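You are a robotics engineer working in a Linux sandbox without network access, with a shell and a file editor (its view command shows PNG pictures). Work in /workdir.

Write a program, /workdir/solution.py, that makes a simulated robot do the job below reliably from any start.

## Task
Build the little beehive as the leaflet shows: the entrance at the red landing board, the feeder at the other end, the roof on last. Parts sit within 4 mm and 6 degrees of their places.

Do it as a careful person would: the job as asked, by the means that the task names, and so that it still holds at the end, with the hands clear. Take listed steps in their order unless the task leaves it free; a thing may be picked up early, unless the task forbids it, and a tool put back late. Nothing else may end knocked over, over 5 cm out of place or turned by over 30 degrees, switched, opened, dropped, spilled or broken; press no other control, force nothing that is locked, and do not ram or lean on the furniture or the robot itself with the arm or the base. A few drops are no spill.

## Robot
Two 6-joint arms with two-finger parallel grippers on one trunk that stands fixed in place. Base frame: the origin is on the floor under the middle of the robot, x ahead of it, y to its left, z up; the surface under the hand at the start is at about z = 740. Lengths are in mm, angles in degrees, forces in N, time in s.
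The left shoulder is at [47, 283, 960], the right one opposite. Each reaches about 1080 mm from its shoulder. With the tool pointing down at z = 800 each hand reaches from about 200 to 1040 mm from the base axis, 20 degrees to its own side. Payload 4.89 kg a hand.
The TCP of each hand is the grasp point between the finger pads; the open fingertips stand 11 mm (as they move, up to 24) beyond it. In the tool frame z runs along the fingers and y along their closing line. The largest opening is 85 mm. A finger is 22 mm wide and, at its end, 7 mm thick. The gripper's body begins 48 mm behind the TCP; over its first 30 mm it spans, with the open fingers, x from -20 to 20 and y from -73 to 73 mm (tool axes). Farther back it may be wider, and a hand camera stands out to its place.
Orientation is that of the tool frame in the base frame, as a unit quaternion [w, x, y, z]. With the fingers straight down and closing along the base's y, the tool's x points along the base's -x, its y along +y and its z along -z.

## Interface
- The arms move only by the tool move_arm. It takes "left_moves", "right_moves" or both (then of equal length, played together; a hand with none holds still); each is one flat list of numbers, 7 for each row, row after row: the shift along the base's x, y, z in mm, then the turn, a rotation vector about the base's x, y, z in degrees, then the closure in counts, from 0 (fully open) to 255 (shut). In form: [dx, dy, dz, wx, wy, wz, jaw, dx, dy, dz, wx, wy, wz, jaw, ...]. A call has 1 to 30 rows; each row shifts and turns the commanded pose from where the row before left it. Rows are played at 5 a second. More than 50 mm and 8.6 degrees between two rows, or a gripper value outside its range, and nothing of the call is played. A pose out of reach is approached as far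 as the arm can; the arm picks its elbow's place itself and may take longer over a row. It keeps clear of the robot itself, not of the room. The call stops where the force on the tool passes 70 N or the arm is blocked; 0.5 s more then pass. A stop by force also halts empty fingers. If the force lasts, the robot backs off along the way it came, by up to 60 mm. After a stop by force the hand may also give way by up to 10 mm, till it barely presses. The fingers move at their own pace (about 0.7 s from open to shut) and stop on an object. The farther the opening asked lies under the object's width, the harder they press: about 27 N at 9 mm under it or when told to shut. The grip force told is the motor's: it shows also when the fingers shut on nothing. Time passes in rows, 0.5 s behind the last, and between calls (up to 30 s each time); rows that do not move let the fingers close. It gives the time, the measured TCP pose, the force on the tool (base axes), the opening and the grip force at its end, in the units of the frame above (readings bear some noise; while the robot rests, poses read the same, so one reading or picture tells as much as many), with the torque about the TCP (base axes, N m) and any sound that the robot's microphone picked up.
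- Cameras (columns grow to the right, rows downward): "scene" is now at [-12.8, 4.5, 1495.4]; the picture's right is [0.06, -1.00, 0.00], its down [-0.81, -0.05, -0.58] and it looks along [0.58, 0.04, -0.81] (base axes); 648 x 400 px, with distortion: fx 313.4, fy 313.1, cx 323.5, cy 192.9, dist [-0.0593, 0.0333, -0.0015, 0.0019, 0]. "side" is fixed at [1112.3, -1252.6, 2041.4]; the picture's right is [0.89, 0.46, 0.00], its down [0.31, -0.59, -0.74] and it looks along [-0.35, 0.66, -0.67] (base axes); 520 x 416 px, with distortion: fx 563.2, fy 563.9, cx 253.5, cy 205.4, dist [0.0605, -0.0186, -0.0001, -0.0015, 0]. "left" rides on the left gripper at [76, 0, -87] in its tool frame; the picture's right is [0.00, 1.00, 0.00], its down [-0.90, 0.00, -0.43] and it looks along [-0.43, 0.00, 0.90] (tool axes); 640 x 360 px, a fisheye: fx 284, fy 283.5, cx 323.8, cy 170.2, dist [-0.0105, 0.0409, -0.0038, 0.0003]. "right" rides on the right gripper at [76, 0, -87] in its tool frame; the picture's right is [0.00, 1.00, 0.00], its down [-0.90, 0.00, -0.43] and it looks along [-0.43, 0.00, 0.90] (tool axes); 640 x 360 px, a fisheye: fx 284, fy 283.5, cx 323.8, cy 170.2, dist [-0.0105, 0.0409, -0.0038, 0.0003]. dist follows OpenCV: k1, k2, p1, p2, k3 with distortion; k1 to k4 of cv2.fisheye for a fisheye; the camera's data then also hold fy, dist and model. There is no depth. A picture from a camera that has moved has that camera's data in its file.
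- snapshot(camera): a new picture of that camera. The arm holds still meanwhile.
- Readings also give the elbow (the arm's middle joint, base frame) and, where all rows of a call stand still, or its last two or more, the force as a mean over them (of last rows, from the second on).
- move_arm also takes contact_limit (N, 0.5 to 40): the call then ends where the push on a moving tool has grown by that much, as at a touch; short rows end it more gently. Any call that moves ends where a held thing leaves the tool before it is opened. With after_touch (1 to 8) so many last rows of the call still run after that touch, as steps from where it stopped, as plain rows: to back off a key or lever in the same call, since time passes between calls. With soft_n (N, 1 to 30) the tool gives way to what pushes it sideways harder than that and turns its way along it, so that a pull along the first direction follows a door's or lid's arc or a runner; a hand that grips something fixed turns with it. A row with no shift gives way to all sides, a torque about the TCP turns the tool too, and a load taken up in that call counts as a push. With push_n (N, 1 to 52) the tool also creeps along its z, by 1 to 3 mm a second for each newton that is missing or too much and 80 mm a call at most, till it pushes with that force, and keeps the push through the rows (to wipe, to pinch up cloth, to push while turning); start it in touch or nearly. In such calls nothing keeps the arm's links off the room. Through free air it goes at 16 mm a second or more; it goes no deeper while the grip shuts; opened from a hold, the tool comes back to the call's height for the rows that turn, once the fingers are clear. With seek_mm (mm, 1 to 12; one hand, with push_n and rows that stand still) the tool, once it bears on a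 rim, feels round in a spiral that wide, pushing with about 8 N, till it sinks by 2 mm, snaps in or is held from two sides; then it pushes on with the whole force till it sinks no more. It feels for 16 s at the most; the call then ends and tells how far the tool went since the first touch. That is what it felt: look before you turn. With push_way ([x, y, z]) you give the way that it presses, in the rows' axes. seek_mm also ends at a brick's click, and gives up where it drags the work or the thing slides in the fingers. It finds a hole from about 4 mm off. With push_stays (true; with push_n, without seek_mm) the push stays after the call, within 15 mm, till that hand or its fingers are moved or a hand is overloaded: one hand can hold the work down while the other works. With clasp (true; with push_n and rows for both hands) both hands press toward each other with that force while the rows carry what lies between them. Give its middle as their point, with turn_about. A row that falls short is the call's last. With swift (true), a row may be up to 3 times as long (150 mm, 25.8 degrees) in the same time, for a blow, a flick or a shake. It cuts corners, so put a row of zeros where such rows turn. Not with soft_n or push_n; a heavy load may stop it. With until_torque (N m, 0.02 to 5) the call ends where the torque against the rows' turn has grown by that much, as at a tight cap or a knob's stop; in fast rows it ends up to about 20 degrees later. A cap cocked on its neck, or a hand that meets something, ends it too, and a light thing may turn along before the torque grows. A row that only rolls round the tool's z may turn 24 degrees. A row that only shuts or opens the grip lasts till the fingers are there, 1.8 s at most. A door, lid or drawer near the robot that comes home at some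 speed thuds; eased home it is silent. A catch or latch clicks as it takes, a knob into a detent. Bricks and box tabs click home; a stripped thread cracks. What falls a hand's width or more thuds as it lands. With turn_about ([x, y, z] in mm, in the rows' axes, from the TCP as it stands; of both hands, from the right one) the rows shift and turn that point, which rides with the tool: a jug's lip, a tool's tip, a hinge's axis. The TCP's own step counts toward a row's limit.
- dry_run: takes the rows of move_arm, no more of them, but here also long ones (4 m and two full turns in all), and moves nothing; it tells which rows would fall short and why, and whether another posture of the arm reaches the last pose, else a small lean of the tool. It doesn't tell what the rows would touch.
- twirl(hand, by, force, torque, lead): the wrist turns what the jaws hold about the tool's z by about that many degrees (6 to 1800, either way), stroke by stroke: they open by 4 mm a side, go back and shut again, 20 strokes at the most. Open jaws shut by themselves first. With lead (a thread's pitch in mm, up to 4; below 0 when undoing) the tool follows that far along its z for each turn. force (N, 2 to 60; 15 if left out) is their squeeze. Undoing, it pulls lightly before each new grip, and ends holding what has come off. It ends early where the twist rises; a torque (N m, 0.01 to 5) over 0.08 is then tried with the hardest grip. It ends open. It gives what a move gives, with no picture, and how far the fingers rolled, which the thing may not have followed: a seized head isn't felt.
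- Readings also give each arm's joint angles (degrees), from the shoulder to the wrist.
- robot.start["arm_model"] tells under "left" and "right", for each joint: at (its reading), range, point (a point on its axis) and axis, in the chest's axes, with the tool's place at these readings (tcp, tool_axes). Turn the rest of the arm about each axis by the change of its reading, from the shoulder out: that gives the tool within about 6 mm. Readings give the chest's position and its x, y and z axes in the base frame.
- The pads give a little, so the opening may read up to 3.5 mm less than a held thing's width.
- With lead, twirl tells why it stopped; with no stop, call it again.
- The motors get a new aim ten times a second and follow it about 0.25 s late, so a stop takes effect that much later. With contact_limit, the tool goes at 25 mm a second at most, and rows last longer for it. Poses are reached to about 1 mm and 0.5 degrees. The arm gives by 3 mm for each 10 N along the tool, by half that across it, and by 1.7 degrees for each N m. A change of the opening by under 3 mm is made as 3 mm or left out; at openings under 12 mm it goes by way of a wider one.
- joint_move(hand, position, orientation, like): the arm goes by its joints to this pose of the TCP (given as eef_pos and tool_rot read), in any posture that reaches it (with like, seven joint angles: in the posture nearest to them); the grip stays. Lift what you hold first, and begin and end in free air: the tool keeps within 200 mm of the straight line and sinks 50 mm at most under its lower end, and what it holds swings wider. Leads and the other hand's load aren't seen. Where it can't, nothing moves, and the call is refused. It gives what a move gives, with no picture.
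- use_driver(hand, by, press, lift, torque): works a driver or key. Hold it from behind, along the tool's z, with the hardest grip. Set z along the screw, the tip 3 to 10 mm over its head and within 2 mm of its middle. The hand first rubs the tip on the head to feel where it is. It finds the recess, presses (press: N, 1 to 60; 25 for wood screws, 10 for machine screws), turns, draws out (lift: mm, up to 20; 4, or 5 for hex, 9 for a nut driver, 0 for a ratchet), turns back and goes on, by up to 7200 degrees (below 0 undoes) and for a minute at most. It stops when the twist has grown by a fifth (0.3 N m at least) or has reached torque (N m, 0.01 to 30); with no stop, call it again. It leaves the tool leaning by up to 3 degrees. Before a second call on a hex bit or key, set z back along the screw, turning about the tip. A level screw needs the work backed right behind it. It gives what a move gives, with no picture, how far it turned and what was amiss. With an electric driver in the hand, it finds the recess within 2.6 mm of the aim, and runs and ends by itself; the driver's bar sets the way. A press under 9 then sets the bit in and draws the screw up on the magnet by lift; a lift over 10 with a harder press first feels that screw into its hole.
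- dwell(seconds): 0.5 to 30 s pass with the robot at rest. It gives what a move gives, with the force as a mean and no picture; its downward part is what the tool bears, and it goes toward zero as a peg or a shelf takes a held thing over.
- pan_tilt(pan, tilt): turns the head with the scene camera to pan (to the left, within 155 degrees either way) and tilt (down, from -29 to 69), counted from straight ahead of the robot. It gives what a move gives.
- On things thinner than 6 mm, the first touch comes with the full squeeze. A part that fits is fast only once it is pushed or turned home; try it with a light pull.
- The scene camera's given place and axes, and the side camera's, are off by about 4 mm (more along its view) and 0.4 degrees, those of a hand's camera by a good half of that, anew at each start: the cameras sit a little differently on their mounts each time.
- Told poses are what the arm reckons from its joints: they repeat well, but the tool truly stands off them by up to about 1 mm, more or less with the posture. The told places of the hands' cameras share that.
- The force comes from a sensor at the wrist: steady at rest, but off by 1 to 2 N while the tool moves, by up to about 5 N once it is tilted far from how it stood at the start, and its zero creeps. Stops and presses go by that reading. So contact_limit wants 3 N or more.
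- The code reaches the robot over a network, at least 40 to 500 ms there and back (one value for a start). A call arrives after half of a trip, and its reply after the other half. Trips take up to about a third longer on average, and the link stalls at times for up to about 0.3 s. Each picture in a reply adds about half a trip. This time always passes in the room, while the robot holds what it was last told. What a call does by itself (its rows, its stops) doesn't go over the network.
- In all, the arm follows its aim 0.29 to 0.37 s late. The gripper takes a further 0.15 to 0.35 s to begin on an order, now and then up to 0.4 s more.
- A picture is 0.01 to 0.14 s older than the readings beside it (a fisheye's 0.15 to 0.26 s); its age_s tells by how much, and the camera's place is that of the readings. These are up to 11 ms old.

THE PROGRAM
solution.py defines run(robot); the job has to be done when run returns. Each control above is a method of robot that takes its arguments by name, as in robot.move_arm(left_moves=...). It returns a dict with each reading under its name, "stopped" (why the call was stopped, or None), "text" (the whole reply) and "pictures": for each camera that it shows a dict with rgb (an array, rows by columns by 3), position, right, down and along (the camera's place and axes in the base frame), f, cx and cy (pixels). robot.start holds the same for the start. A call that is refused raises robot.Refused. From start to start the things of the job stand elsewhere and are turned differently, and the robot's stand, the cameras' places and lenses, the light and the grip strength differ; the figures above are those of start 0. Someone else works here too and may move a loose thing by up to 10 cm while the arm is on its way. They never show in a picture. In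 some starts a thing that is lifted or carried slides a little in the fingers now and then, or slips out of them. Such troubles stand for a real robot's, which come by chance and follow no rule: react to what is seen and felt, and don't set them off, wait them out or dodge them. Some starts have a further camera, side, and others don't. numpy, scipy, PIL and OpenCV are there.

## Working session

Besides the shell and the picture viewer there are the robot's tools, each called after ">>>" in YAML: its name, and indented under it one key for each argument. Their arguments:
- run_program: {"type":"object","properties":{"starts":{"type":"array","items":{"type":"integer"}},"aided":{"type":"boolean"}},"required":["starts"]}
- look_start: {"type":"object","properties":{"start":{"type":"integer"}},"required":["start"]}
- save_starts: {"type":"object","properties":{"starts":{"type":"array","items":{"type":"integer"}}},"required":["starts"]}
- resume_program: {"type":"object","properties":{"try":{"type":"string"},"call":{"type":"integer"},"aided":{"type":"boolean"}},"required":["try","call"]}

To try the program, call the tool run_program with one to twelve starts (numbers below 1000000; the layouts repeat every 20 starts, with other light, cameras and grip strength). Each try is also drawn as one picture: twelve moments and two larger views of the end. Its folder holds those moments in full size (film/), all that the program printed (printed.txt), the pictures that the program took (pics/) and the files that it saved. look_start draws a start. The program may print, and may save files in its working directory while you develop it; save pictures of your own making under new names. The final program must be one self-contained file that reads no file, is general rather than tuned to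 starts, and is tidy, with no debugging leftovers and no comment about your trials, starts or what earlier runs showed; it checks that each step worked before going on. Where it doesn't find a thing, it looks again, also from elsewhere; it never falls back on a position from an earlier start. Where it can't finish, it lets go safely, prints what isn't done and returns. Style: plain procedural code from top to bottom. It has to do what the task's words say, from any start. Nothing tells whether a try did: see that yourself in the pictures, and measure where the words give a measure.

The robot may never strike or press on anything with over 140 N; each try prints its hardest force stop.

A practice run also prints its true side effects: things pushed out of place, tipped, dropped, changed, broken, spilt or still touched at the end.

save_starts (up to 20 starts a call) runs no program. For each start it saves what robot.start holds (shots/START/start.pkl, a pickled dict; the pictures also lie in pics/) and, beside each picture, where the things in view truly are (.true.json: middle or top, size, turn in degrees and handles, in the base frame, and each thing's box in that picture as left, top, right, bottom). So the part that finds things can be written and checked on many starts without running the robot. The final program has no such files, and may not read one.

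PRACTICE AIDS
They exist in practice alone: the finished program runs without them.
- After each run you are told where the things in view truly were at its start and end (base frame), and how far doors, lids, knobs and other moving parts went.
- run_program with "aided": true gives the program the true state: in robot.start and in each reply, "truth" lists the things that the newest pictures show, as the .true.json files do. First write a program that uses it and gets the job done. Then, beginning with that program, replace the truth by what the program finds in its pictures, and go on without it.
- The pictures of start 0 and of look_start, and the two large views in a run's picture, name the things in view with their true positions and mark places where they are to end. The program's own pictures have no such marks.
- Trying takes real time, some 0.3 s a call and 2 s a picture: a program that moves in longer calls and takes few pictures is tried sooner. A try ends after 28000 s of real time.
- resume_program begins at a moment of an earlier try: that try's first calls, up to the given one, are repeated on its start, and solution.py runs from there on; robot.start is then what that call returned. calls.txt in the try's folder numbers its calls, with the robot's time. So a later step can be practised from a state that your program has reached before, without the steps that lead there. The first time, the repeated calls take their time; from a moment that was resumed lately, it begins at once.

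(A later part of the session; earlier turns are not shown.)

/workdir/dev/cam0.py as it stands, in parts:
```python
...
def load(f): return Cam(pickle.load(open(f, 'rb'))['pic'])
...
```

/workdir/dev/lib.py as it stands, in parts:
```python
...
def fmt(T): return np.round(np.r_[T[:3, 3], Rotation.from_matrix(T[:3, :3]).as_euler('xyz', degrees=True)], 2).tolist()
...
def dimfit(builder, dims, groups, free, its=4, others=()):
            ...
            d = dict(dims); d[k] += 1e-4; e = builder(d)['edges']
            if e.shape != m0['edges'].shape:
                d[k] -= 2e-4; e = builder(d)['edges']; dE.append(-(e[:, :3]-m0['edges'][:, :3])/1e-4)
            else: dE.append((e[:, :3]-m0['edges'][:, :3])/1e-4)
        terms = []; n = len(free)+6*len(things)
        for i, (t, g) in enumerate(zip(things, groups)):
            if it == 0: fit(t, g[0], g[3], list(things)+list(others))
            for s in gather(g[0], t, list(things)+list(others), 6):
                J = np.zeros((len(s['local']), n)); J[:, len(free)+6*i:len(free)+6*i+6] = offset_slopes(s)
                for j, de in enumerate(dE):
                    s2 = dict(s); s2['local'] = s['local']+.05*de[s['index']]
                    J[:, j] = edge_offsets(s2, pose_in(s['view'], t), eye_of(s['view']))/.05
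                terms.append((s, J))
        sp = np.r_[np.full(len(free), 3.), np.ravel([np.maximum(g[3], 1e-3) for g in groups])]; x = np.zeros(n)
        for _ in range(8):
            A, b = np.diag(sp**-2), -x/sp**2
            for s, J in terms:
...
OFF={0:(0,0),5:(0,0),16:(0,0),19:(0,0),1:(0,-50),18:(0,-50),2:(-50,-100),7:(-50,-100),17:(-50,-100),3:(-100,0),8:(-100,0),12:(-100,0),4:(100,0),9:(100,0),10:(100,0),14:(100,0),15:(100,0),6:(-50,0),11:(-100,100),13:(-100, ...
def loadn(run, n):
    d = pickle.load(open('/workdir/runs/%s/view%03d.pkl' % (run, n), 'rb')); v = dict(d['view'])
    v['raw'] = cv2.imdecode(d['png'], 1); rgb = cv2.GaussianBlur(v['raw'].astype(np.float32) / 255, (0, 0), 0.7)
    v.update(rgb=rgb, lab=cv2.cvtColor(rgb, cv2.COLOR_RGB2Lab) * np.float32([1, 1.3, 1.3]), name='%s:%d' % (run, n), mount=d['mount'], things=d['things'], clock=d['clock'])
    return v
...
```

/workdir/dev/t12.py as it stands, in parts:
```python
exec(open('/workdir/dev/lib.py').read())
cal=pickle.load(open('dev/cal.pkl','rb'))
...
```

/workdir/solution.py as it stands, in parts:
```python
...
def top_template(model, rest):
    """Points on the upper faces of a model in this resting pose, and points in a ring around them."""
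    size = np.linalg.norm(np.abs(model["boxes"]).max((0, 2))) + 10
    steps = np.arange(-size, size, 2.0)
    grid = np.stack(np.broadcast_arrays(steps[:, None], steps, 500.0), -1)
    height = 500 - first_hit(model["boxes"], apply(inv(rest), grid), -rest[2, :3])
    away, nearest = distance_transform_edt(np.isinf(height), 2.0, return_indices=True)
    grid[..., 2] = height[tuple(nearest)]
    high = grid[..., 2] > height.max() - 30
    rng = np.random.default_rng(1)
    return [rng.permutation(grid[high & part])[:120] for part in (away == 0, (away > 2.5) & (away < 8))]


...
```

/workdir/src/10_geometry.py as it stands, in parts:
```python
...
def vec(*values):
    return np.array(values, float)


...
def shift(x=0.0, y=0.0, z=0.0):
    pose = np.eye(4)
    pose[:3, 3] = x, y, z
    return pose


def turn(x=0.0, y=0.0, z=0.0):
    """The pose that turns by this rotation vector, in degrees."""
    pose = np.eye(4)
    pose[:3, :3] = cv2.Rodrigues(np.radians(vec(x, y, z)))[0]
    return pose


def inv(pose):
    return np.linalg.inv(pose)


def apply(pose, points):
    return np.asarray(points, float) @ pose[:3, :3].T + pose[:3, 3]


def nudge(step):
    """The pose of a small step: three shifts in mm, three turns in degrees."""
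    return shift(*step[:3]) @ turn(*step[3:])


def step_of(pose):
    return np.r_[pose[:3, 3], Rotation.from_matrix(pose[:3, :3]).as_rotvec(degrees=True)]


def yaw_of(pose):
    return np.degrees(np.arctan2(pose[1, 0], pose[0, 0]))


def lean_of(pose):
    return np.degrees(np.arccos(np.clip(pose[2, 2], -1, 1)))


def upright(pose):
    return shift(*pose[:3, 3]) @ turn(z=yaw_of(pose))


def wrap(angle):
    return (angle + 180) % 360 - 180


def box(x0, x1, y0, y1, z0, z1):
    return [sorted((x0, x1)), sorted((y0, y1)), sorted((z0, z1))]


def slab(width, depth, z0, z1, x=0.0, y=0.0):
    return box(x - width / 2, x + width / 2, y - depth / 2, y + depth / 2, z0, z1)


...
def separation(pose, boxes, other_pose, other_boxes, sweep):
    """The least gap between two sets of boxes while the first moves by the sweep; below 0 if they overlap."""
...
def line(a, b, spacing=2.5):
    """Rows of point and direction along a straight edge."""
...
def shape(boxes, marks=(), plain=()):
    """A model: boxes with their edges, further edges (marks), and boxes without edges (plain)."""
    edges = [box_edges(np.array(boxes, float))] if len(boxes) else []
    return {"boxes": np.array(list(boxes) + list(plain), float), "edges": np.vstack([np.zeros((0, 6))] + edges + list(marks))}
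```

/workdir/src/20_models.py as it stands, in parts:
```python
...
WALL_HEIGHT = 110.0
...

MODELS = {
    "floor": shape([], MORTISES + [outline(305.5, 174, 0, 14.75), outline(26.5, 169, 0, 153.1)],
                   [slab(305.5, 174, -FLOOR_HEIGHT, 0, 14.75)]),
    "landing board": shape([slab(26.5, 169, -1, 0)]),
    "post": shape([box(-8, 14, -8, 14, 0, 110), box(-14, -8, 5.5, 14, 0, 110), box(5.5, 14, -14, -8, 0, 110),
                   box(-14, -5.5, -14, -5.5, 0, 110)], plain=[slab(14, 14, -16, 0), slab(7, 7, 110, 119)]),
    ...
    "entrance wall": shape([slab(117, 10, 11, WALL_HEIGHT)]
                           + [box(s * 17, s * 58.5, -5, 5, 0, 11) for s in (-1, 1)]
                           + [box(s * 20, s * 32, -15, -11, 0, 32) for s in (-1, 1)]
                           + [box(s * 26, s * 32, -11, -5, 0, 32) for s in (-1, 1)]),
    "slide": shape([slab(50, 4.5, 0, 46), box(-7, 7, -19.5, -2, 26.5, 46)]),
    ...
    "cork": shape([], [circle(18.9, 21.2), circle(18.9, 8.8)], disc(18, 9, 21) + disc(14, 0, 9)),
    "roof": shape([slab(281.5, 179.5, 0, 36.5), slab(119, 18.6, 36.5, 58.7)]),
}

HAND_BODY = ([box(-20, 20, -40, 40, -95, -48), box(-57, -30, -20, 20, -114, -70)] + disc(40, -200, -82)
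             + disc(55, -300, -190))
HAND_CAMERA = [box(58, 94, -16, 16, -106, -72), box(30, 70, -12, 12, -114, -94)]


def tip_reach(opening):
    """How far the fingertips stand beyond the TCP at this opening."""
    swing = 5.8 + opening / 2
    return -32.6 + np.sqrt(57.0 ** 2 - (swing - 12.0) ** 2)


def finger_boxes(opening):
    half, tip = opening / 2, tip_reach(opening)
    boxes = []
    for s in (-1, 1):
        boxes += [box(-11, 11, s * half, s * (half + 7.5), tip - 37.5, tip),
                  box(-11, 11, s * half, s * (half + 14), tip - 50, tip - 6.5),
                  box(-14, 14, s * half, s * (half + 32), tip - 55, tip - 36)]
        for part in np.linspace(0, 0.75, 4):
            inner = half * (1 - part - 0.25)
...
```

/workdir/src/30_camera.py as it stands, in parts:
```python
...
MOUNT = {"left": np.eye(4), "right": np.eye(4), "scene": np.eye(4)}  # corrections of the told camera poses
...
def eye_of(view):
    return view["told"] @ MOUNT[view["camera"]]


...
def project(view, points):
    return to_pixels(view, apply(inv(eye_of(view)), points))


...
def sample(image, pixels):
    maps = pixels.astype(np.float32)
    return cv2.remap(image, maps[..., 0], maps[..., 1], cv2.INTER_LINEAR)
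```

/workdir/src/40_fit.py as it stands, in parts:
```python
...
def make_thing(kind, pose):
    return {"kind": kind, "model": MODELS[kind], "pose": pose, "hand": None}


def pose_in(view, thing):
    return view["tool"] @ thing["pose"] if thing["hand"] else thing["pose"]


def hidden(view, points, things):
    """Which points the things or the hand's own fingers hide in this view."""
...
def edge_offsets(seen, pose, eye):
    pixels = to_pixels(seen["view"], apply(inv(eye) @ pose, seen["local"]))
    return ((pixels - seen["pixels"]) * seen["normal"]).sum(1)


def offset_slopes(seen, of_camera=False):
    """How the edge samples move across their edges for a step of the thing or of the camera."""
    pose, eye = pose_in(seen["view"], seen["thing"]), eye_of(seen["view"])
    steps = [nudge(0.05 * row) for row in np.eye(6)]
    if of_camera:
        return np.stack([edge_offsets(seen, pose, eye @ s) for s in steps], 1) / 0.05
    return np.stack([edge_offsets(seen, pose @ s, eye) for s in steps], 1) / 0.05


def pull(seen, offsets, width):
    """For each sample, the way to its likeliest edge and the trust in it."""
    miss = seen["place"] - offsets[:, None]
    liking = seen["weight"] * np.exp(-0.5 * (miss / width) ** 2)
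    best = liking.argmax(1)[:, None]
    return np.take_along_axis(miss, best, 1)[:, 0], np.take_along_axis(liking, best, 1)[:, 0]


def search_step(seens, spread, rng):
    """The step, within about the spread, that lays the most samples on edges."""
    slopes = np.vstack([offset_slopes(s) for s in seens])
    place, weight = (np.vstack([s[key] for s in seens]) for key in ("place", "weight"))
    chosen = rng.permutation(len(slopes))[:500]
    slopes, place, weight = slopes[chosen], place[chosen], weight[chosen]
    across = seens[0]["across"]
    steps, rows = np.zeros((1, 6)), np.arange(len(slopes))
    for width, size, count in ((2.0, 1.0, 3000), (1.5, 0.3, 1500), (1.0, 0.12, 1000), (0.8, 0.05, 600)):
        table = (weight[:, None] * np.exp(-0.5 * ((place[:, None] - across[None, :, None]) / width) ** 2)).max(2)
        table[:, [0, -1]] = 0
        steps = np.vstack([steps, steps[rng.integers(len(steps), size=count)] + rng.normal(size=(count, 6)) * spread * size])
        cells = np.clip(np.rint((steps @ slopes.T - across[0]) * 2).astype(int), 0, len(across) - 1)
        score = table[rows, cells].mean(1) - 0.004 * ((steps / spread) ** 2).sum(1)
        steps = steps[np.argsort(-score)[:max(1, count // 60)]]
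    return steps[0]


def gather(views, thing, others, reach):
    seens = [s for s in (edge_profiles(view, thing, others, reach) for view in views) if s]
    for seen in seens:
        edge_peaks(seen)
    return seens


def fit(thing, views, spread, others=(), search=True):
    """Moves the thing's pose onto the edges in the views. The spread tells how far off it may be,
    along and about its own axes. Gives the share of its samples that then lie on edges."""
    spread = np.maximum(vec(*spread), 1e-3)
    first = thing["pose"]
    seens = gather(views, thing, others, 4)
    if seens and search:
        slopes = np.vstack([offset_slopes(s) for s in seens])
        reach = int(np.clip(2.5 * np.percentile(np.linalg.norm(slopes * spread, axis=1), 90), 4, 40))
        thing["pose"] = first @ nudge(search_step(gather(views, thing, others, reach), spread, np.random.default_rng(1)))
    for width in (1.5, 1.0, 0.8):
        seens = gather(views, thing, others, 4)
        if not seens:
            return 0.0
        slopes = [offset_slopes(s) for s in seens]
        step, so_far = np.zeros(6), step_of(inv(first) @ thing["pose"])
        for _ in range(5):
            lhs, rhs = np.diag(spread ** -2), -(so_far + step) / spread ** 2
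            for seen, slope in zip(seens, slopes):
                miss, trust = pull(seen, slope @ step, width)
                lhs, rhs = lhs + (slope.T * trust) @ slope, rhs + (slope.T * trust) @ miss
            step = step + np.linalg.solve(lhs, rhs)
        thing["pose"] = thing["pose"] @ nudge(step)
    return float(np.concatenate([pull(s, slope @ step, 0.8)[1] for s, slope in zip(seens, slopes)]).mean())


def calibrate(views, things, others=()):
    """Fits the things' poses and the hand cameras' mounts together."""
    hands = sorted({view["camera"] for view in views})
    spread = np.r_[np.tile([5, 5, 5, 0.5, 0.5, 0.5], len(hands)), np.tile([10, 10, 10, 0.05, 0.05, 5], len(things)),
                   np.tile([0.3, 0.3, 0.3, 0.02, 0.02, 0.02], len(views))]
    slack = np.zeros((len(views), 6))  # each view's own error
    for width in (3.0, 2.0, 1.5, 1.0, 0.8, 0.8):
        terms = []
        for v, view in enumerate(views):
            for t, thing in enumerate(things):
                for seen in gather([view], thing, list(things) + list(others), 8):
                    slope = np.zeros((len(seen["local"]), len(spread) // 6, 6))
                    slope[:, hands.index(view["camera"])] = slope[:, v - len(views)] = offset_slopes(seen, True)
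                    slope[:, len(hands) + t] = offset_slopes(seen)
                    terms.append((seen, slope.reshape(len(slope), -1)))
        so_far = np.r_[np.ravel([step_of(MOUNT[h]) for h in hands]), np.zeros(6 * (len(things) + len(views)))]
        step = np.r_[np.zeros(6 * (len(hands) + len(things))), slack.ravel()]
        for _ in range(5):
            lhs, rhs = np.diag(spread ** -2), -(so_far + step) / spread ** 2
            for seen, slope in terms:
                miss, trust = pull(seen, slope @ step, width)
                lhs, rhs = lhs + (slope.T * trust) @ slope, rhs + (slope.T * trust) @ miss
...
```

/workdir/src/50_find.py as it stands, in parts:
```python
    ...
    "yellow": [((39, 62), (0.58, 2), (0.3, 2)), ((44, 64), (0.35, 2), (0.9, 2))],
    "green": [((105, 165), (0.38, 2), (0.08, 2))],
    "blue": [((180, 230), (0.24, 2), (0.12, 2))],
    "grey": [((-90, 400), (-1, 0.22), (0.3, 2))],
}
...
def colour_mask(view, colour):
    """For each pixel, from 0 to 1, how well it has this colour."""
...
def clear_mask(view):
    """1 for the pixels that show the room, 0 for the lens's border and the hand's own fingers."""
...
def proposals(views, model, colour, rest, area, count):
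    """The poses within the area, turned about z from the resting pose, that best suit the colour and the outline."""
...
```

View /workdir/v/a.png

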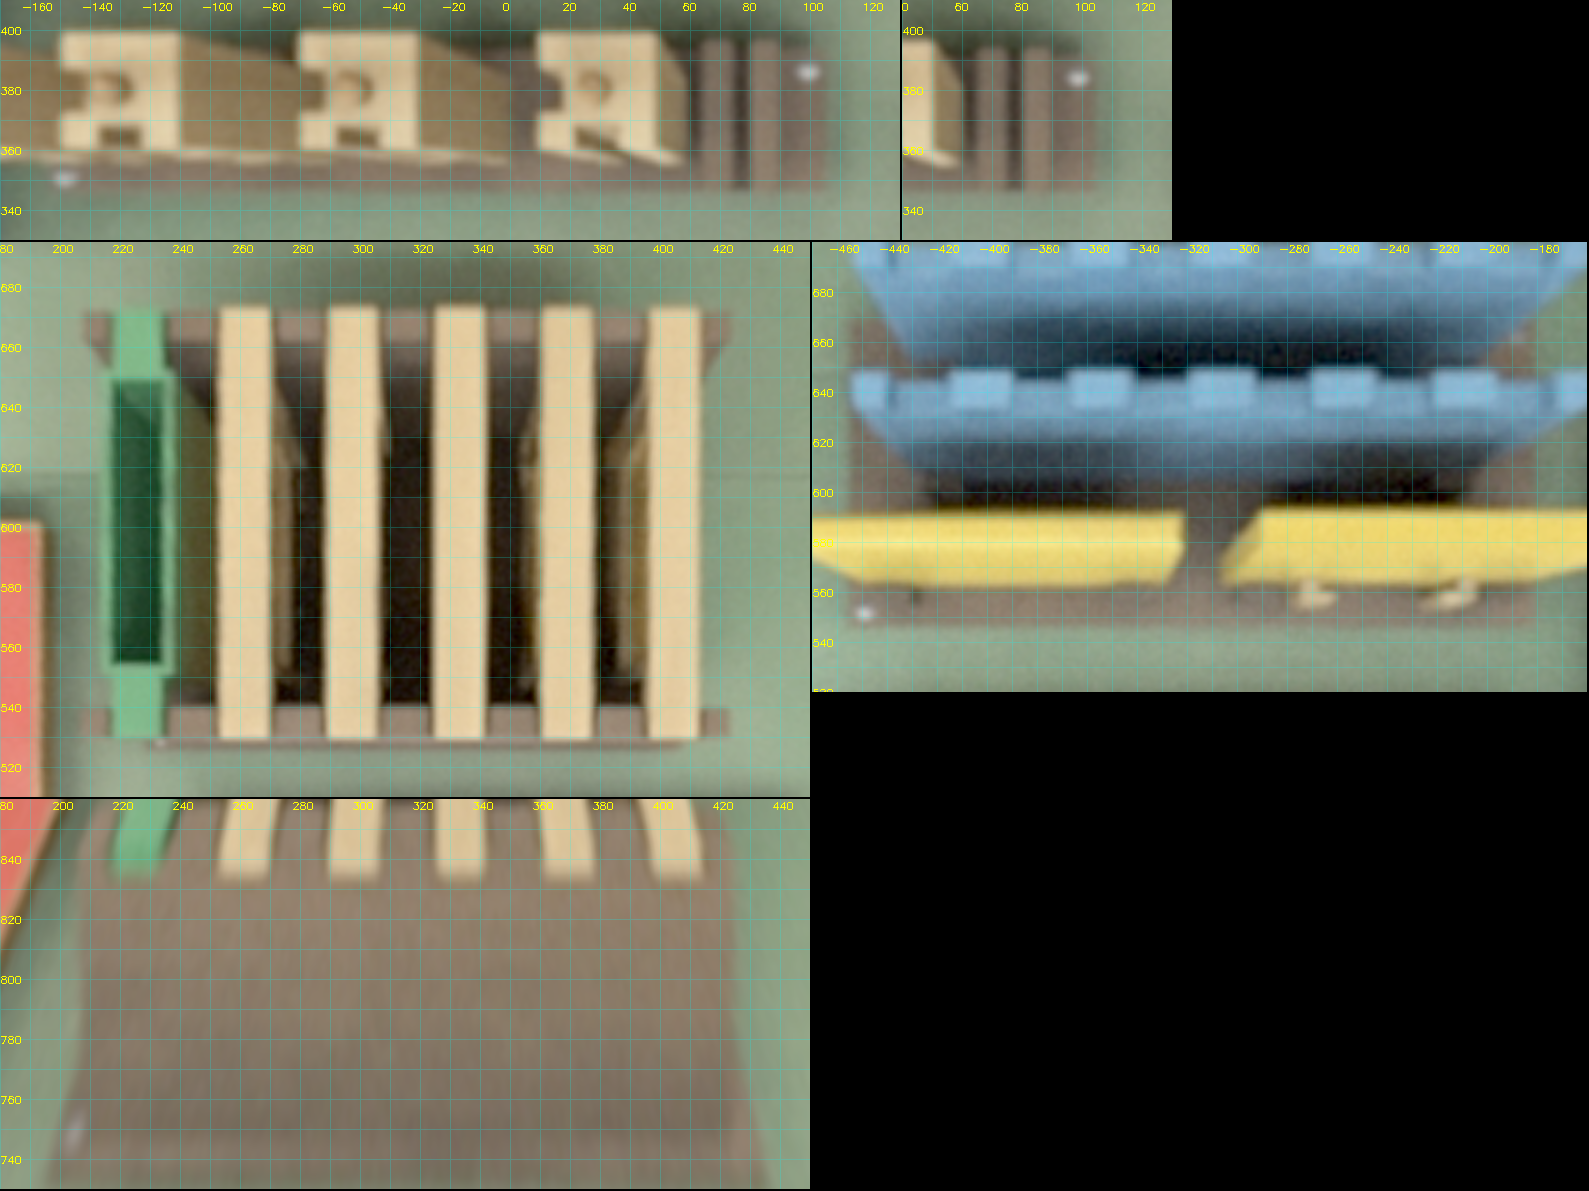

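```bash
cd /workdir; python - <<'E'
f=open('src/40_fit.py').read()
f=f.replace('''def offset_slopes(seen, of_camera=False):
    """How the edge samples move across their edges for a step of the thing or of the camera."""
    pose, eye = pose_in(seen["view"], seen["thing"]), eye_of(seen["view"])
    steps = [nudge(0.05 * row) for row in np.eye(6)]
    if of_camera:
        return np.stack([edge_offsets(seen, pose, eye @ s) for s in steps], 1) / 0.05
    return np.stack([edge_offsets(seen, pose @ s, eye) for s in steps], 1) / 0.05
''','''def offset_slopes(seen, pivot=None):
    """How the edge samples move across their edges for a step of the thing about a pivot, or else of the camera."""
    pose, eye = pose_in(seen["view"], seen["thing"]), eye_of(seen["view"])
    steps = [nudge(0.05 * row) for row in np.eye(6)]
    if pivot is None:
        return np.stack([edge_offsets(seen, pose, eye @ s) for s in steps], 1) / 0.05
    return np.stack([edge_offsets(seen, pose @ pivot @ s @ inv(pivot), eye) for s in steps], 1) / 0.05
''')
f=f.replace('''def search_step(seens, spread, rng):''','''def search_step(seens, spread, pivot):''')
f=f.replace('''    slopes = np.vstack([offset_slopes(s) for s in seens])
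    place, weight''','''    rng = np.random.default_rng(1)
    slopes = np.vstack([offset_slopes(s, pivot) for s in seens])
    place, weight''')
old=f[f.index('def fit('):f.index('def calibrate(')]
new='''def fit(thing, views, spread, others=(), pivot=np.eye(4), search=True):
    """Moves the thing's pose onto the edges in the views. The spread tells how far off it may be, along and
    about the axes of the pivot, a frame on the thing. Gives for each visible sample how well it lies on an edge."""
    spread = np.maximum(vec(*spread), 1e-3)
    first = thing["pose"] @ pivot
    seens = gather(views, thing, others, 4)
    if seens and search:
        slopes = np.vstack([offset_slopes(s, pivot) for s in seens])
        reach = int(np.clip(2.5 * np.percentile(np.linalg.norm(slopes * spread, axis=1), 90), 4, 40))
        thing["pose"] = first @ nudge(search_step(gather(views, thing, others, reach), spread, pivot)) @ inv(pivot)
    for width in (1.5, 1.0, 0.8):
        seens = gather(views, thing, others, 4)
        if not seens:
            return np.zeros(1)
        slopes = [offset_slopes(s, pivot) for s in seens]
        step, so_far = np.zeros(6), step_of(inv(first) @ thing["pose"] @ pivot)
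        for _ in range(5):
            lhs, rhs = np.diag(spread ** -2), -(so_far + step) / spread ** 2
            for seen, slope in zip(seens, slopes):
                miss, trust = pull(seen, slope @ step, width)
                lhs, rhs = lhs + (slope.T * trust) @ slope, rhs + (slope.T * trust) @ miss
            step = step + np.linalg.solve(lhs, rhs)
        thing["pose"] = thing["pose"] @ pivot @ nudge(step) @ inv(pivot)
    return np.concatenate([pull(s, slope @ step, 0.8)[1] for s, slope in zip(seens, slopes)])


'''
f=f.replace(old,new)
f=f.replace("= offset_slopes(seen, True)","= offset_slopes(seen)").replace("slope[:, len(hands) + t] = offset_slopes(seen)","slope[:, len(hands) + t] = offset_slopes(seen, np.eye(4))")
open('src/40_fit.py','w').write(f)
l=open('dev/lib.py').read().replace("= offset_slopes(s)","= offset_slopes(s, np.eye(4))"); open('dev/lib.py','w').write(l)

m=open('src/20_models.py').read()
m=m.replace('''    "roof": shape([slab(281.5, 179.5, 0, 36.5), slab(119, 18.6, 36.5, 58.7)]),
}
''','''    "roof": shape([slab(281.5, 179.5, 0, 36.5), slab(119, 18.6, 36.5, 58.7)]),
    "leaflet": shape([slab(421, 2, 0, 297)]),
    "leaflet's foot": shape([], [line((-210, -1, 0), (210, -1, 0))], [slab(421, 2, 0, 30)]),
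    "table": shape([], plain=[slab(3000, 3000, -40, 0)]),
}

# For each kind of part: how many there are, its colour, the heights of its foot over the table in its rack
# or standing free, and the rack's boxes around it.
KINDS = {
    "post": (4, "wood", (18,), [slab(58, 48, -18, 0)]),
    "side wall": (2, "blue", (8,), [slab(278, 46, -8, 0)]),
    "plain wall": (1, "yellow", (8,), [slab(140, 46, -8, 0)]),
    "entrance wall": (1, "yellow", (8,), [slab(140, 46, -8, 0)]),
    "frame": (5, "wood", (14,), [slab(10, 108, -14, 91, s * 67) for s in (-1, 1)]),
    "feeder": (1, "green", (12, 0), []),
    "crown board": (1, "wood", (0,), []),
    "roof": (1, "grey", (0,), []),
    "cork": (1, "wood", (0,), []),
    "slide": (1, "red", (18,), []),
}
SLIDE_HOLDER = [box(29, 62, -24, 24, -18, 0), box(22, 30, -24, 24, 0, 20), box(36, 44, -24, 24, 0, 20)]  # by the last post
''')
open('src/20_models.py','w').write(m)
E
cat > src/55_identify.py <<'E'
def centre_of(model):
    return (model["boxes"][:, :, 0].min(0) + model["boxes"][:, :, 1].max(0)) / 2


def corners_of(boxes):
    return np.vstack([boxes[:, (0, 1, 2), (i, j, k)] for i in (0, 1) for j in (0, 1) for k in (0, 1)])


def lying(kind, attitude):
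    """The pose in which a part with this attitude just touches the table."""
    return shift(z=-apply(attitude, corners_of(MODELS[kind]["boxes"]))[:, 2].min()) @ attitude


def colour_share(thing, views, others):
    """How much of what the views show of the thing's faces has its colour."""
    boxes, rng = thing["model"]["boxes"], np.random.default_rng(1)
    if thing["kind"] in ("frame", "roof"):
        boxes = boxes[:1]
    chosen = rng.choice(boxes, 150, p=np.ptp(boxes, axis=2).prod(1) / np.ptp(boxes, axis=2).prod(1).sum())
    inside = rng.uniform(chosen[:, :, 0], chosen[:, :, 1])
    if thing["kind"] == "roof":
        inside[:, 2] = boxes[0, 2, 1] - 1
    total, count = 0.0, 5.0
    for view in views:
        points = apply(pose_in(view, thing), inside)
        pixels = project(view, points)[None]
        shown = sample(clear_mask(view), pixels)[0] > 0.9
        shown[shown] = ~hidden(view, points[shown], [t for t in others if t is not thing and t["kind"] != "table"])
        total, count = total + sample(colour_mask(view, KINDS[thing["kind"]][1]), pixels)[0, shown].sum(), count + shown.sum()
    return total / count


def measure(thing, views, spread, others):
    """Fits a thing that stands on the bench; the spread is along and about level axes. Gives its support."""
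    middle = apply(thing["pose"], centre_of(thing["model"]))
    pivot = inv(thing["pose"]) @ shift(*middle) @ turn(z=yaw_of(thing["pose"]))
    support = fit(thing, views, spread, others, pivot)
    thing["match"] = support.mean() * min(1.0, colour_share(thing, views, others) / 0.6) * min(1.0, len(support) / 20)
    return support


def nearest_views(views, point, count):
    """The views that show this point from closest by."""
    def distance(view):
        shown = sample(clear_mask(view), project(view, point)[None, None])[0, 0]
        return np.linalg.norm(eye_of(view)[:3, 3] - point) + 500 * (1 - shown)
    return sorted(views, key=distance)[:count]


def best_variant(kinds, yaws, pose, views, spread, others):
    """Of these kinds and turns at one place, the thing that the views support best."""
    variants = []
    for kind in kinds:
        for yaw in yaws:
            thing = make_thing(kind, pose @ turn(z=yaw))
            variants.append(((measure(thing, views, spread, others) - 0.25).sum(), len(variants), thing))
    return max(variants)[2]


def overlaps(thing, others):
    boxes = thing["model"]["boxes"]
    return any(separation(thing["pose"], boxes, other["pose"], other["model"]["boxes"], np.zeros(3)) < -4
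               for other in others if not other["hand"] and other["kind"] not in ("rack", "leaflet"))


def find(kind, views, rests, area, others, count=1):
    """Up to so many parts of a kind in the area that are none of the other things."""
    kinds = ("plain wall", "entrance wall") if kind in ("plain wall", "entrance wall") else (kind,)
    yaws = {"post": (0, 90, 180, 270), "plain wall": (0, 180), "entrance wall": (0, 180)}.get(kind, (0,))
    candidates = []
    for rest in rests:
        spread = (2, 2, 2, 6, 6, 4) if kind == "slide" else (2, 2, 1.5, 0.3, 0.3, 0.01 if kind == "cork" else 3)
        poses = proposals(views, MODELS[kinds[0]], KINDS[kind][1], rest, area, count + 6)
        poses = [pose for _, pose in poses if not overlaps(make_thing(kind, pose), others)]
        for pose in poses[:count + len(kinds)]:
            close = nearest_views(views, apply(pose, centre_of(MODELS[kind])), 5)
            candidates.append(best_variant(kinds, yaws, pose, close, spread, others))
    found = []
    for thing in sorted(candidates, key=lambda thing: -thing["match"]):
        if thing["kind"] == kind and thing["match"] > 0.25 and not overlaps(thing, list(others) + found):
            found.append(thing)
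    return found[:count]


def usual_rests(kind):
    rests = [shift(z=height) for height in KINDS[kind][2]]
    if kind == "slide":
        rests += [lying(kind, turn(x=tilt)) for tilt in (56.6, 38, 20)]
    return rests


def find_leaflet(views, area, others):
    found = []
    for _, pose in proposals(views, MODELS["leaflet's foot"], "grey", shift(z=3) @ turn(x=-30), area, 3):
        for yaw in (0, 180):
            leaflet = make_thing("leaflet", shift(*pose[:3, 3]) @ turn(z=yaw_of(pose) + yaw) @ turn(x=-30))
            found.append((fit(leaflet, views, (8, 3, 2, 1, 0.1, 1), others).mean(), len(found), leaflet))
    return [max(found)[2]] if found and max(found)[0] > 0.3 else []


def racks_of(parts, table):
    """The racks, as boxes around the parts that stand in them."""
    racks = []
    for part in parts:
        _, _, heights, boxes = KINDS[part["kind"]]
        if boxes and abs(part["pose"][2, 3] - table - heights[0]) < 4:
            beyond = [apply(inv(part["pose"]), other["pose"][:3, 3])[0] for other in parts if other["kind"] == "post"]
            if part["kind"] == "post" and max(beyond) < 10:
                boxes = boxes + SLIDE_HOLDER
            racks.append({"kind": "rack", "model": shape([], plain=boxes), "pose": upright(part["pose"]), "hand": None})
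    return racks


E
cat > dev/t13.py <<'E'
exec(open('/workdir/dev/lib.py').read())
import time, json
cal=pickle.load(open('dev/cal.pkl','rb'))
for run in sys.argv[1:] or cal:
    s=int(run.split('start')[1]); vs=[loadn(run,n) for n in range(1,19)]
    MOUNT.update(cal[run][0]); fl=cal[run][1]['left']; x,y,z=fl[:3,3]
    area=((x-260,x+330),(y-580,y+580),z-24); t=time.time()
    vs=[vs[i] for i in (0,1,2,3,5,7,9,10,11,12,14,16)]
    things=[make_thing('floor',fl),make_thing('table',shift(z=z-24))]
    lf=find_leaflet(vs,area,things); things+=lf
    truth=[t for c in ('scene','side','left','right') for f in glob.glob(f'shots/{s}/pics/*{c}.true.json') for t in json.load(open(f))['things']]
    C=np.array([t['centre'] for t in truth])
    out=['leaf '+str([fmt(l['pose'])[::5] for l in lf])]
    for kind,(n,*_) in KINDS.items():
        f=find(kind,vs,usual_rests(kind),area,things,n); things+=f+racks_of(f,area[2])
        o=kind[:5]+('' if len(f)==n else ' MISSING')
        for th in f:
            c=apply(th['pose'],centre_of(th['model'])); k=np.linalg.norm(C-c,axis=1).argmin()
            o+=' %.2f'%th['match']+('/%.1f'%np.linalg.norm(C[k]-c) if kind not in('roof','cork') else '')+('/y%.0f'%wrap(yaw_of(th['pose'])-truth[k]['yaw']) if kind in('post','entrance wall','slide') else '')+('/t%.0f'%lean_of(th['pose']) if kind=='slide' else '')
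        out.append(o)
    print(s,'%.0fs'%(time.time()-t),' | '.join(out),flush=True)
E
python dev/t13.py
```

```text
1 19s leaf [[741.01, -93.22]] | post 0.59/1.4/y0 0.58/1.6/y-0 0.58/1.1/y1 0.56/1.7/y-0 | side  0.48/1.7 0.47/1.9 | plain 0.55/2.1 | entra 0.54/0.3/y0 | frame 0.69/1.0 0.69/1.3 0.66/1.3 0.66/1.1 0.61/1.3 | feede 0.53/1.3 | crown 0.66/1.4 | roof 0.42 | cork 0.62 | slide 0.55/1.2/y0/t20
14 18s leaf [[836.74, -83.81]] | post 0.50/1.4/y1 0.49/1.5/y0 0.48/1.7/y-1 0.47/1.6/y-1 | side  0.40/2.2 0.37/1.8 | plain 0.50/1.8 | entra 0.47/0.3/y0 | frame 0.63/1.5 0.63/1.2 0.60/1.6 0.60/1.3 0.57/2.0 | feede 0.28/2.1 | crown 0.60/1.9 | roof MISSING | cork 0.56 | slide 0.53/1.5/y-0/t60
2 19s leaf [[720.6, -89.1]] | post 0.61/0.9/y1 0.58/0.7/y0 0.58/1.0/y-0 0.55/1.0/y-0 | side  0.48/1.3 0.46/1.1 | plain 0.57/1.4 | entra 0.53/0.7/y-0 | frame 0.69/0.9 0.69/0.9 0.67/1.0 0.65/1.0 0.60/1.3 | feede 0.41/1.4 | crown 0.64/1.1 | roof 0.36 | cork 0.61 | slide 0.65/1.2/y1/t57
0 18s leaf [[747.5, -82.9]] | post 0.46/2.0/y-1 0.44/1.8/y-0 0.42/1.6/y2 0.42/1.9/y-1 | side  0.36/2.0 0.34/2.3 | plain 0.51/2.5 | entra 0.44/0.9/y0 | frame 0.52/2.1 0.52/1.3 0.52/1.8 0.52/1.5 0.50/1.1 | feede 0.42/1.2 | crown 0.50/1.7 | roof 0.54 | cork 0.54 | slide 0.53/2.1/y-0/t56
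9 19s leaf [[799.44, -95.6]] | post 0.52/2.3/y-1 0.52/1.8/y1 0.49/2.4/y0 0.49/2.3/y-1 | side  0.34/2.4 0.31/2.2 | plain MISSING | entra 0.48/4.7/y-180 | frame 0.55/2.8 0.55/1.9 0.54/2.0 0.53/2.0 0.52/2.2 | feede 0.45/1.0 | crown 0.54/2.5 | roof 0.57 | cork 0.58 | slide 0.56/1.4/y1/t58
11 19s leaf [[688.37, -88.0]] | post 0.56/0.8/y0 0.54/1.0/y-0 0.53/0.7/y0 0.50/0.9/y-1 | side  0.38/1.8 0.36/1.4 | plain MISSING | entra 0.51/5.3/y-180 | frame 0.61/0.5 0.60/1.0 0.59/0.8 0.58/0.5 0.56/1.8 | feede 0.43/1.1 | crown 0.57/1.0 | roof 0.58 | cork 0.59 | slide 0.52/1.5/y-0/t55
12 18s leaf [[661.51, -92.13]] | post 0.53/1.9/y-1 0.51/1.9/y-1 0.50/1.8/y-0 0.46/1.6/y0 | side  0.40/2.0 0.37/2.2 | plain 0.56/2.2 | entra 0.48/0.8/y0 | frame 0.56/0.8 0.56/1.0 0.56/1.7 0.54/1.6 0.52/2.1 | feede 0.44/1.1 | crown 0.53/1.6 | roof 0.58 | cork 0.56 | slide 0.59/1.8/y-0/t55
19 18s leaf [[765.87, -90.25]] | post 0.55/1.4/y-1 0.54/1.8/y-0 0.53/1.3/y0 0.53/1.5/y-1 | side  0.41/1.8 0.40/1.5 | plain MISSING | entra 0.51/1.1/y0 | frame 0.66/1.1 0.66/1.0 0.64/1.1 0.64/1.2 0.58/1.5 | feede 0.43/0.9 | crown 0.61/0.8 | roof 0.60 | cork 0.59 | slide 0.62/0.7/y-0/t2
8 18s leaf [[647.83, -101.36]] | post 0.61/1.0/y-0 0.60/0.7/y0 0.58/0.7/y0 0.56/1.1/y-0 | side  0.43/1.2 0.39/0.6 | plain MISSING | entra 0.55/0.6/y0 | frame 0.69/0.7 0.69/0.5 0.67/0.5 0.65/0.7 0.63/1.1 | feede 0.53/0.3 | crown 0.63/1.0 | roof 0.38 | cork 0.61 | slide 0.63/0.4/y-0/t2
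7 17s leaf [[693.85, -95.67]] | post 0.54/0.9/y0 0.53/1.4/y-1 0.52/1.3/y2 0.51/1.2/y-1 | side  0.42/2.1 0.36/2.3 | plain MISSING | entra 0.52/5.5/y-180 | frame 0.64/1.0 0.64/1.3 0.63/0.9 0.61/0.9 0.59/1.7 | feede 0.34/1.7 | crown 0.62/1.8 | roof 0.62 | cork 0.56 | slide 0.62/1.4/y0/t2
```

```bash
cd /workdir; cat > dev/t14.py <<'E'
exec(open('/workdir/dev/lib.py').read())
cal=pickle.load(open('dev/cal.pkl','rb'))
rails=shape([box(s * 20, s * 32, -15, -11, 0, 32) for s in (-1, 1)]+ [box(s * 26, s * 32, -11, -5, 0, 32) for s in (-1, 1)],plain=[slab(117,10,0,110)])
def hsv_at(vs,P):
    o=[]
    for v in vs:
        px=project(v,np.array(P,float))[None]
        if sample(clear_mask(v),px).min()>.9: o.append(np.median(sample(cv2.cvtColor(v['rgb'],cv2.COLOR_RGB2HSV),px)[0],0))
    return ' '.join('%.0f/%.2f/%.2f'%tuple(c) for c in o)
for run in cal:
    s=int(run.split('start')[1]); vs=[loadn(run,n) for n in range(1,19)]
    MOUNT.update(cal[run][0]); ox,oy=OFF[s]
    vs=[vs[i] for i in (0,1,2,3,5,7,9,10,11,12,14,16)]
    others=[make_thing('side wall',shift(x+ox,318+oy,748)@turn(z=-90)) for x in (610,652)]
    o=[]
    for y in (248,388):
        for yaw in (-90,90):
            th=make_thing('plain wall',shift(568+ox,y+oy,748)@turn(z=yaw)); cl=nearest_views(vs,th['pose'][:3,3]+vec(0,0,55),5)
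            measure(th,cl,(2,2,1.5,.3,.3,3),others); th['model']=rails
            sup=fit(th,cl,(.5,.5,.5,.01,.01,.01),others,search=False)
            pts=apply(th['pose'],[(sx*x,-15.2,z) for sx in (-1,1) for x in (23,26,29) for z in (8,16,24)])
            tot=cnt=0
            for v in cl:
                px=project(v,pts)[None]; ok=(sample(clear_mask(v),px)[0]>.9)&~hidden(v,pts,others+[th])
                tot+=(sample(colour_mask(v,'wood'),px)[0]*(1-sample(colour_mask(v,'yellow'),px)[0]))[ok].sum(); cnt+=ok.sum()
            o.append('%.2f(%d) w%.2f(%d)'%(sup.mean(),len(sup),tot/(cnt+1),cnt))
    print(s,' | '.join(o))
    if s in (14,2,8,1): print('  roof',hsv_at(vs[:4],[(440+ox,343+oy,776),(370+ox,343+oy,776),(450+ox,300+oy,776)]),'\n  feeder',hsv_at(vs,[(602+ox,-213+oy,800),(622+ox,-213+oy,820),(582+ox,-213+oy,820)]),'\n  table',hsv_at(vs,[(660+ox,150+oy,740),(670+ox,170+oy,740),(500+ox,190+oy,740)]))
E
python dev/t14.py
```

```text
1 0.49(463) w0.98(42) | 0.25(371) w0.00(48) | 0.16(435) w0.93(45) | 0.22(334) w0.02(54)
  roof 32/0.24/0.68 31/0.25/0.64 
  feeder 105/0.49/0.41 104/0.50/0.35 106/0.49/0.40 119/0.49/0.23 117/0.49/0.22 112/0.44/0.57 112/0.43/0.57 
  table 73/0.35/0.45 74/0.35/0.45 90/0.30/0.59 91/0.29/0.61 91/0.31/0.59
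14 0.42(448) w0.87(42) | 0.16(402) w0.00(54) | 0.12(425) w0.17(45) | 0.17(366) w0.00(54)
  roof 30/0.58/0.53 30/0.60/0.48 
  feeder 105/0.50/0.26 102/0.55/0.19 106/0.52/0.24 125/0.68/0.13 128/0.75/0.10 99/0.51/0.25 102/0.46/0.29 
  table 88/0.34/0.35 88/0.35/0.23 93/0.33/0.40 94/0.32/0.38 93/0.32/0.37
2 0.50(378) w0.97(36) | 0.16(380) w0.00(54) | 0.18(392) w0.70(42) | 0.16(331) w0.00(54)
  roof 41/0.13/0.75 40/0.14/0.64 
  feeder 37/0.80/0.59 36/0.83/0.38 31/0.59/0.22 80/0.29/0.41 74/0.25/0.43 27/0.46/0.26 26/0.43/0.25 
  table 86/0.31/0.48 86/0.32/0.45 90/0.31/0.51 91/0.30/0.47
0 0.43(623) w0.89(90) | 0.04(22) w0.00(0) | 0.11(588) w0.77(90) | 0.07(63) w0.00(0)
9 0.43(624) w0.99(90) | 0.17(30) w0.00(0) | 0.12(590) w0.74(90) | 0.34(88) w0.04(3)
11 0.46(624) w0.99(90) | 0.49(70) w0.00(0) | 0.16(592) w0.92(90) | 0.30(109) w0.00(6)
12 0.49(621) w0.99(90) | 0.09(23) w0.00(0) | 0.12(576) w0.74(90) | 0.08(68) w0.00(0)
19 0.51(620) w0.99(90) | 0.18(30) w0.00(0) | 0.14(581) w0.88(90) | 0.27(71) w0.00(0)
8 0.54(624) w0.99(90) | 0.20(30) w0.00(0) | 0.17(589) w0.92(90) | 0.32(72) w0.19(3)
  roof 48/0.13/0.57 48/0.13/0.69 
  feeder 115/0.47/0.39 115/0.47/0.41 116/0.46/0.47 121/0.51/0.23 120/0.51/0.23 112/0.44/0.57 109/0.42/0.55 
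  table 89/0.32/0.49 90/0.32/0.47 91/0.32/0.56 88/0.33/0.41 89/0.30/0.60 88/0.30/0.60 90/0.29/0.60 90/0.31/0.51
7 0.49(624) w0.99(90) | 0.14(27) w0.00(0) | 0.16(588) w0.86(90) | 0.14(71) w0.00(0)
```

```bash
cd /workdir; python - <<'E'
s=open('src/50_find.py').read()
s=s.replace('"green": [((105, 165), (0.38, 2), (0.08, 2))]','"green": [((95, 165), (0.39, 2), (0.08, 2))]').replace('(-1, 0.22), (0.3, 2))]','(-1, 0.3), (0.3, 2))]')
open('src/50_find.py','w').write(s)
m=open('src/20_models.py').read()
m=m.replace('''MODELS = {''','''RAILS = [box(s * 20, s * 32, -15, -11, 0, 32) for s in (-1, 1)] + [box(s * 26, s * 32, -11, -5, 0, 32) for s in (-1, 1)]

MODELS = {''')
m=m.replace('''                           + [box(s * 17, s * 58.5, -5, 5, 0, 11) for s in (-1, 1)]
                           + [box(s * 20, s * 32, -15, -11, 0, 32) for s in (-1, 1)]
                           + [box(s * 26, s * 32, -11, -5, 0, 32) for s in (-1, 1)]),''','''                           + [box(s * 17, s * 58.5, -5, 5, 0, 11) for s in (-1, 1)] + RAILS),
    "rails": shape(RAILS, plain=[slab(117, 10, 0, WALL_HEIGHT)]),''')
open('src/20_models.py','w').write(m)
s=open('src/55_identify.py').read()
old=s[s.index('def best_variant'):s.index('def overlaps')]
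new='''def identify(kind, pose, views, others):
    """The part at about this pose, turned as the views show it: a post by its grooves, an end wall by its rails."""
    spread = (2, 2, 2, 6, 6, 4) if kind == "slide" else (2, 2, 1.5, 0.3, 0.3, 0.01 if kind == "cork" else 3)
    variants = [make_thing(kind, pose @ turn(z=yaw)) for yaw in ((0, 90, 180, 270) if kind == "post" else (0,))]
    thing = max(variants, key=lambda variant: measure(variant, views, spread, others).mean())
    if kind == "plain wall":
        variants = [make_thing("rails", thing["pose"] @ turn(z=yaw)) for yaw in (0, 180)]
        supports = [fit(rails, views, (0.5, 0.5, 0.5, 0, 0, 0), others, search=False) for rails in variants]
        evidence = [(support - 0.27).sum() for support in supports]
        if max(evidence) > 25:
            thing.update(make_thing("entrance wall", variants[np.argmax(evidence)]["pose"]))
    return thing


'''
s=s.replace(old,new)
old=s[s.index('    kinds = ("plain wall", "entrance wall") if'):s.index('    found = []\n    for thing in sorted')]
new='''    sought = "plain wall" if kind == "entrance wall" else kind
    candidates = []
    for rest in rests:
        poses = [pose for _, pose in proposals(views, MODELS[sought], KINDS[kind][1], rest, area, count + 6)]
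        for pose in [pose for pose in poses if not overlaps(make_thing(sought, pose), others)][:count + 1]:
            candidates.append(identify(sought, pose, nearest_views(views, apply(pose, centre_of(MODELS[kind])), 5), others))
'''
s=s.replace(old,new)
open('src/55_identify.py','w').write(s)
E
python dev/t13.py | cut -c1-330
```

```text
1 19s leaf [[741.01, -93.22]] | post 0.59/1.4/y0 0.58/1.6/y-0 0.58/1.1/y1 0.56/1.7/y-0 | side  0.48/1.7 0.47/1.9 | plain 0.55/2.1 | entra 0.61/0.6/y0 | frame 0.69/1.0 0.69/1.3 0.66/1.3 0.66/1.1 0.61/1.3 | feede 0.58/1.3 | crown 0.66/1.4 | roof 0.65 | cork 0.62 | slide 0.55/1.2/y0/t20
14 16s leaf [[836.73, -83.81]] | post 0.50/1.4/y1 0.49/1.5/y0 0.48/1.7/y-1 0.47/1.6/y-1 | side  0.40/2.2 0.37/1.8 | plain 0.50/1.8 | entra 0.51/0.3/y0 | frame 0.63/1.5 0.63/1.2 0.60/1.6 0.60/1.3 0.57/2.0 | feede 0.46/2.1 | crown 0.60/1.9 | roof 0.55 | cork 0.56 | slide 0.53/1.5/y-0/t60
2 18s leaf [[720.6, -89.1]] | post 0.61/0.9/y1 0.58/0.7/y0 0.58/1.0/y-0 0.55/1.0/y-0 | side  0.48/1.3 0.46/1.1 | plain 0.57/1.4 | entra 0.55/1.2/y0 | frame 0.69/0.9 0.69/0.9 0.67/1.0 0.65/1.0 0.60/1.3 | feede 0.42/1.4 | crown 0.64/1.1 | roof 0.36 | cork 0.61 | slide 0.65/1.2/y1/t57
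0 20s leaf [[747.5, -82.89]] | post 0.46/2.0/y-1 0.44/1.8/y-0 0.42/1.6/y2 0.42/1.9/y-1 | side  0.36/2.0 0.34/2.3 | plain 0.51/2.5 | entra 0.47/0.5/y0 | frame 0.52/2.1 0.52/1.3 0.52/1.8 0.52/1.5 0.50/1.1 | feede 0.42/1.2 | crown 0.50/1.7 | roof 0.54 | cork 0.54 | slide 0.53/2.1/y-0/t56
9 19s leaf [[799.48, -95.62]] | post 0.52/2.3/y-1 0.52/1.8/y1 0.49/2.4/y0 0.49/2.3/y-1 | side  0.34/2.4 0.31/2.2 | plain 0.53/2.3 | entra 0.49/0.9/y0 | frame 0.55/2.8 0.55/1.9 0.54/2.0 0.53/2.0 0.52/2.2 | feede 0.45/1.0 | crown 0.54/2.5 | roof 0.57 | cork 0.58 | slide 0.56/1.4/y1/t58
11 20s leaf [[688.36, -88.0]] | post 0.56/0.8/y0 0.54/1.0/y-0 0.53/0.7/y0 0.50/0.9/y-1 | side  0.38/1.8 0.36/1.4 | plain 0.58/1.7 | entra 0.53/0.4/y0 | frame 0.61/0.5 0.60/1.0 0.59/0.8 0.58/0.5 0.56/1.8 | feede 0.45/1.0 | crown 0.57/1.0 | roof 0.58 | cork 0.59 | slide 0.52/1.5/y-0/t55
12 17s leaf [[661.51, -92.13]] | post 0.53/1.9/y-1 0.51/1.9/y-1 0.50/1.8/y-0 0.46/1.6/y0 | side  0.40/2.0 0.37/2.2 | plain 0.56/2.2 | entra 0.49/0.6/y0 | frame 0.56/0.8 0.56/1.0 0.56/1.7 0.54/1.6 0.52/2.1 | feede 0.44/1.1 | crown 0.53/1.6 | roof 0.58 | cork 0.56 | slide 0.59/1.8/y-0/t55
19 17s leaf [[288.82, 89.98]] | post 0.55/1.4/y-1 0.54/1.8/y-0 0.53/1.3/y0 0.53/1.5/y-1 | side  0.41/1.8 0.40/1.5 | plain 0.55/2.1 | entra 0.53/1.4/y-0 | frame 0.66/1.1 0.66/1.0 0.64/1.1 0.64/1.2 0.58/1.5 | feede 0.43/0.9 | crown 0.61/0.8 | roof 0.60 | cork 0.59 | slide 0.62/0.7/y-0/t2
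8 17s leaf [[647.82, -101.36]] | post 0.61/1.0/y-0 0.60/0.7/y0 0.58/0.7/y0 0.56/1.1/y-0 | side  0.43/1.2 0.39/0.6 | plain 0.58/1.8 | entra 0.56/0.8/y0 | frame 0.69/0.7 0.69/0.5 0.67/0.5 0.65/0.7 0.63/1.1 | feede 0.53/0.3 | crown 0.63/1.0 | roof 0.62 | cork 0.61 | slide 0.63/0.4/y-0/t2
7 15s leaf [[693.77, -95.65]] | post 0.54/0.9/y0 0.53/1.4/y-1 0.52/1.3/y2 0.51/1.2/y-1 | side  0.42/2.1 0.36/2.3 | plain 0.59/1.6 | entra 0.55/1.1/y0 | frame 0.64/1.0 0.64/1.3 0.63/0.9 0.61/0.9 0.59/1.7 | feede 0.48/1.7 | crown 0.62/1.8 | roof 0.62 | cork 0.56 | slide 0.62/1.4/y0/t2
```

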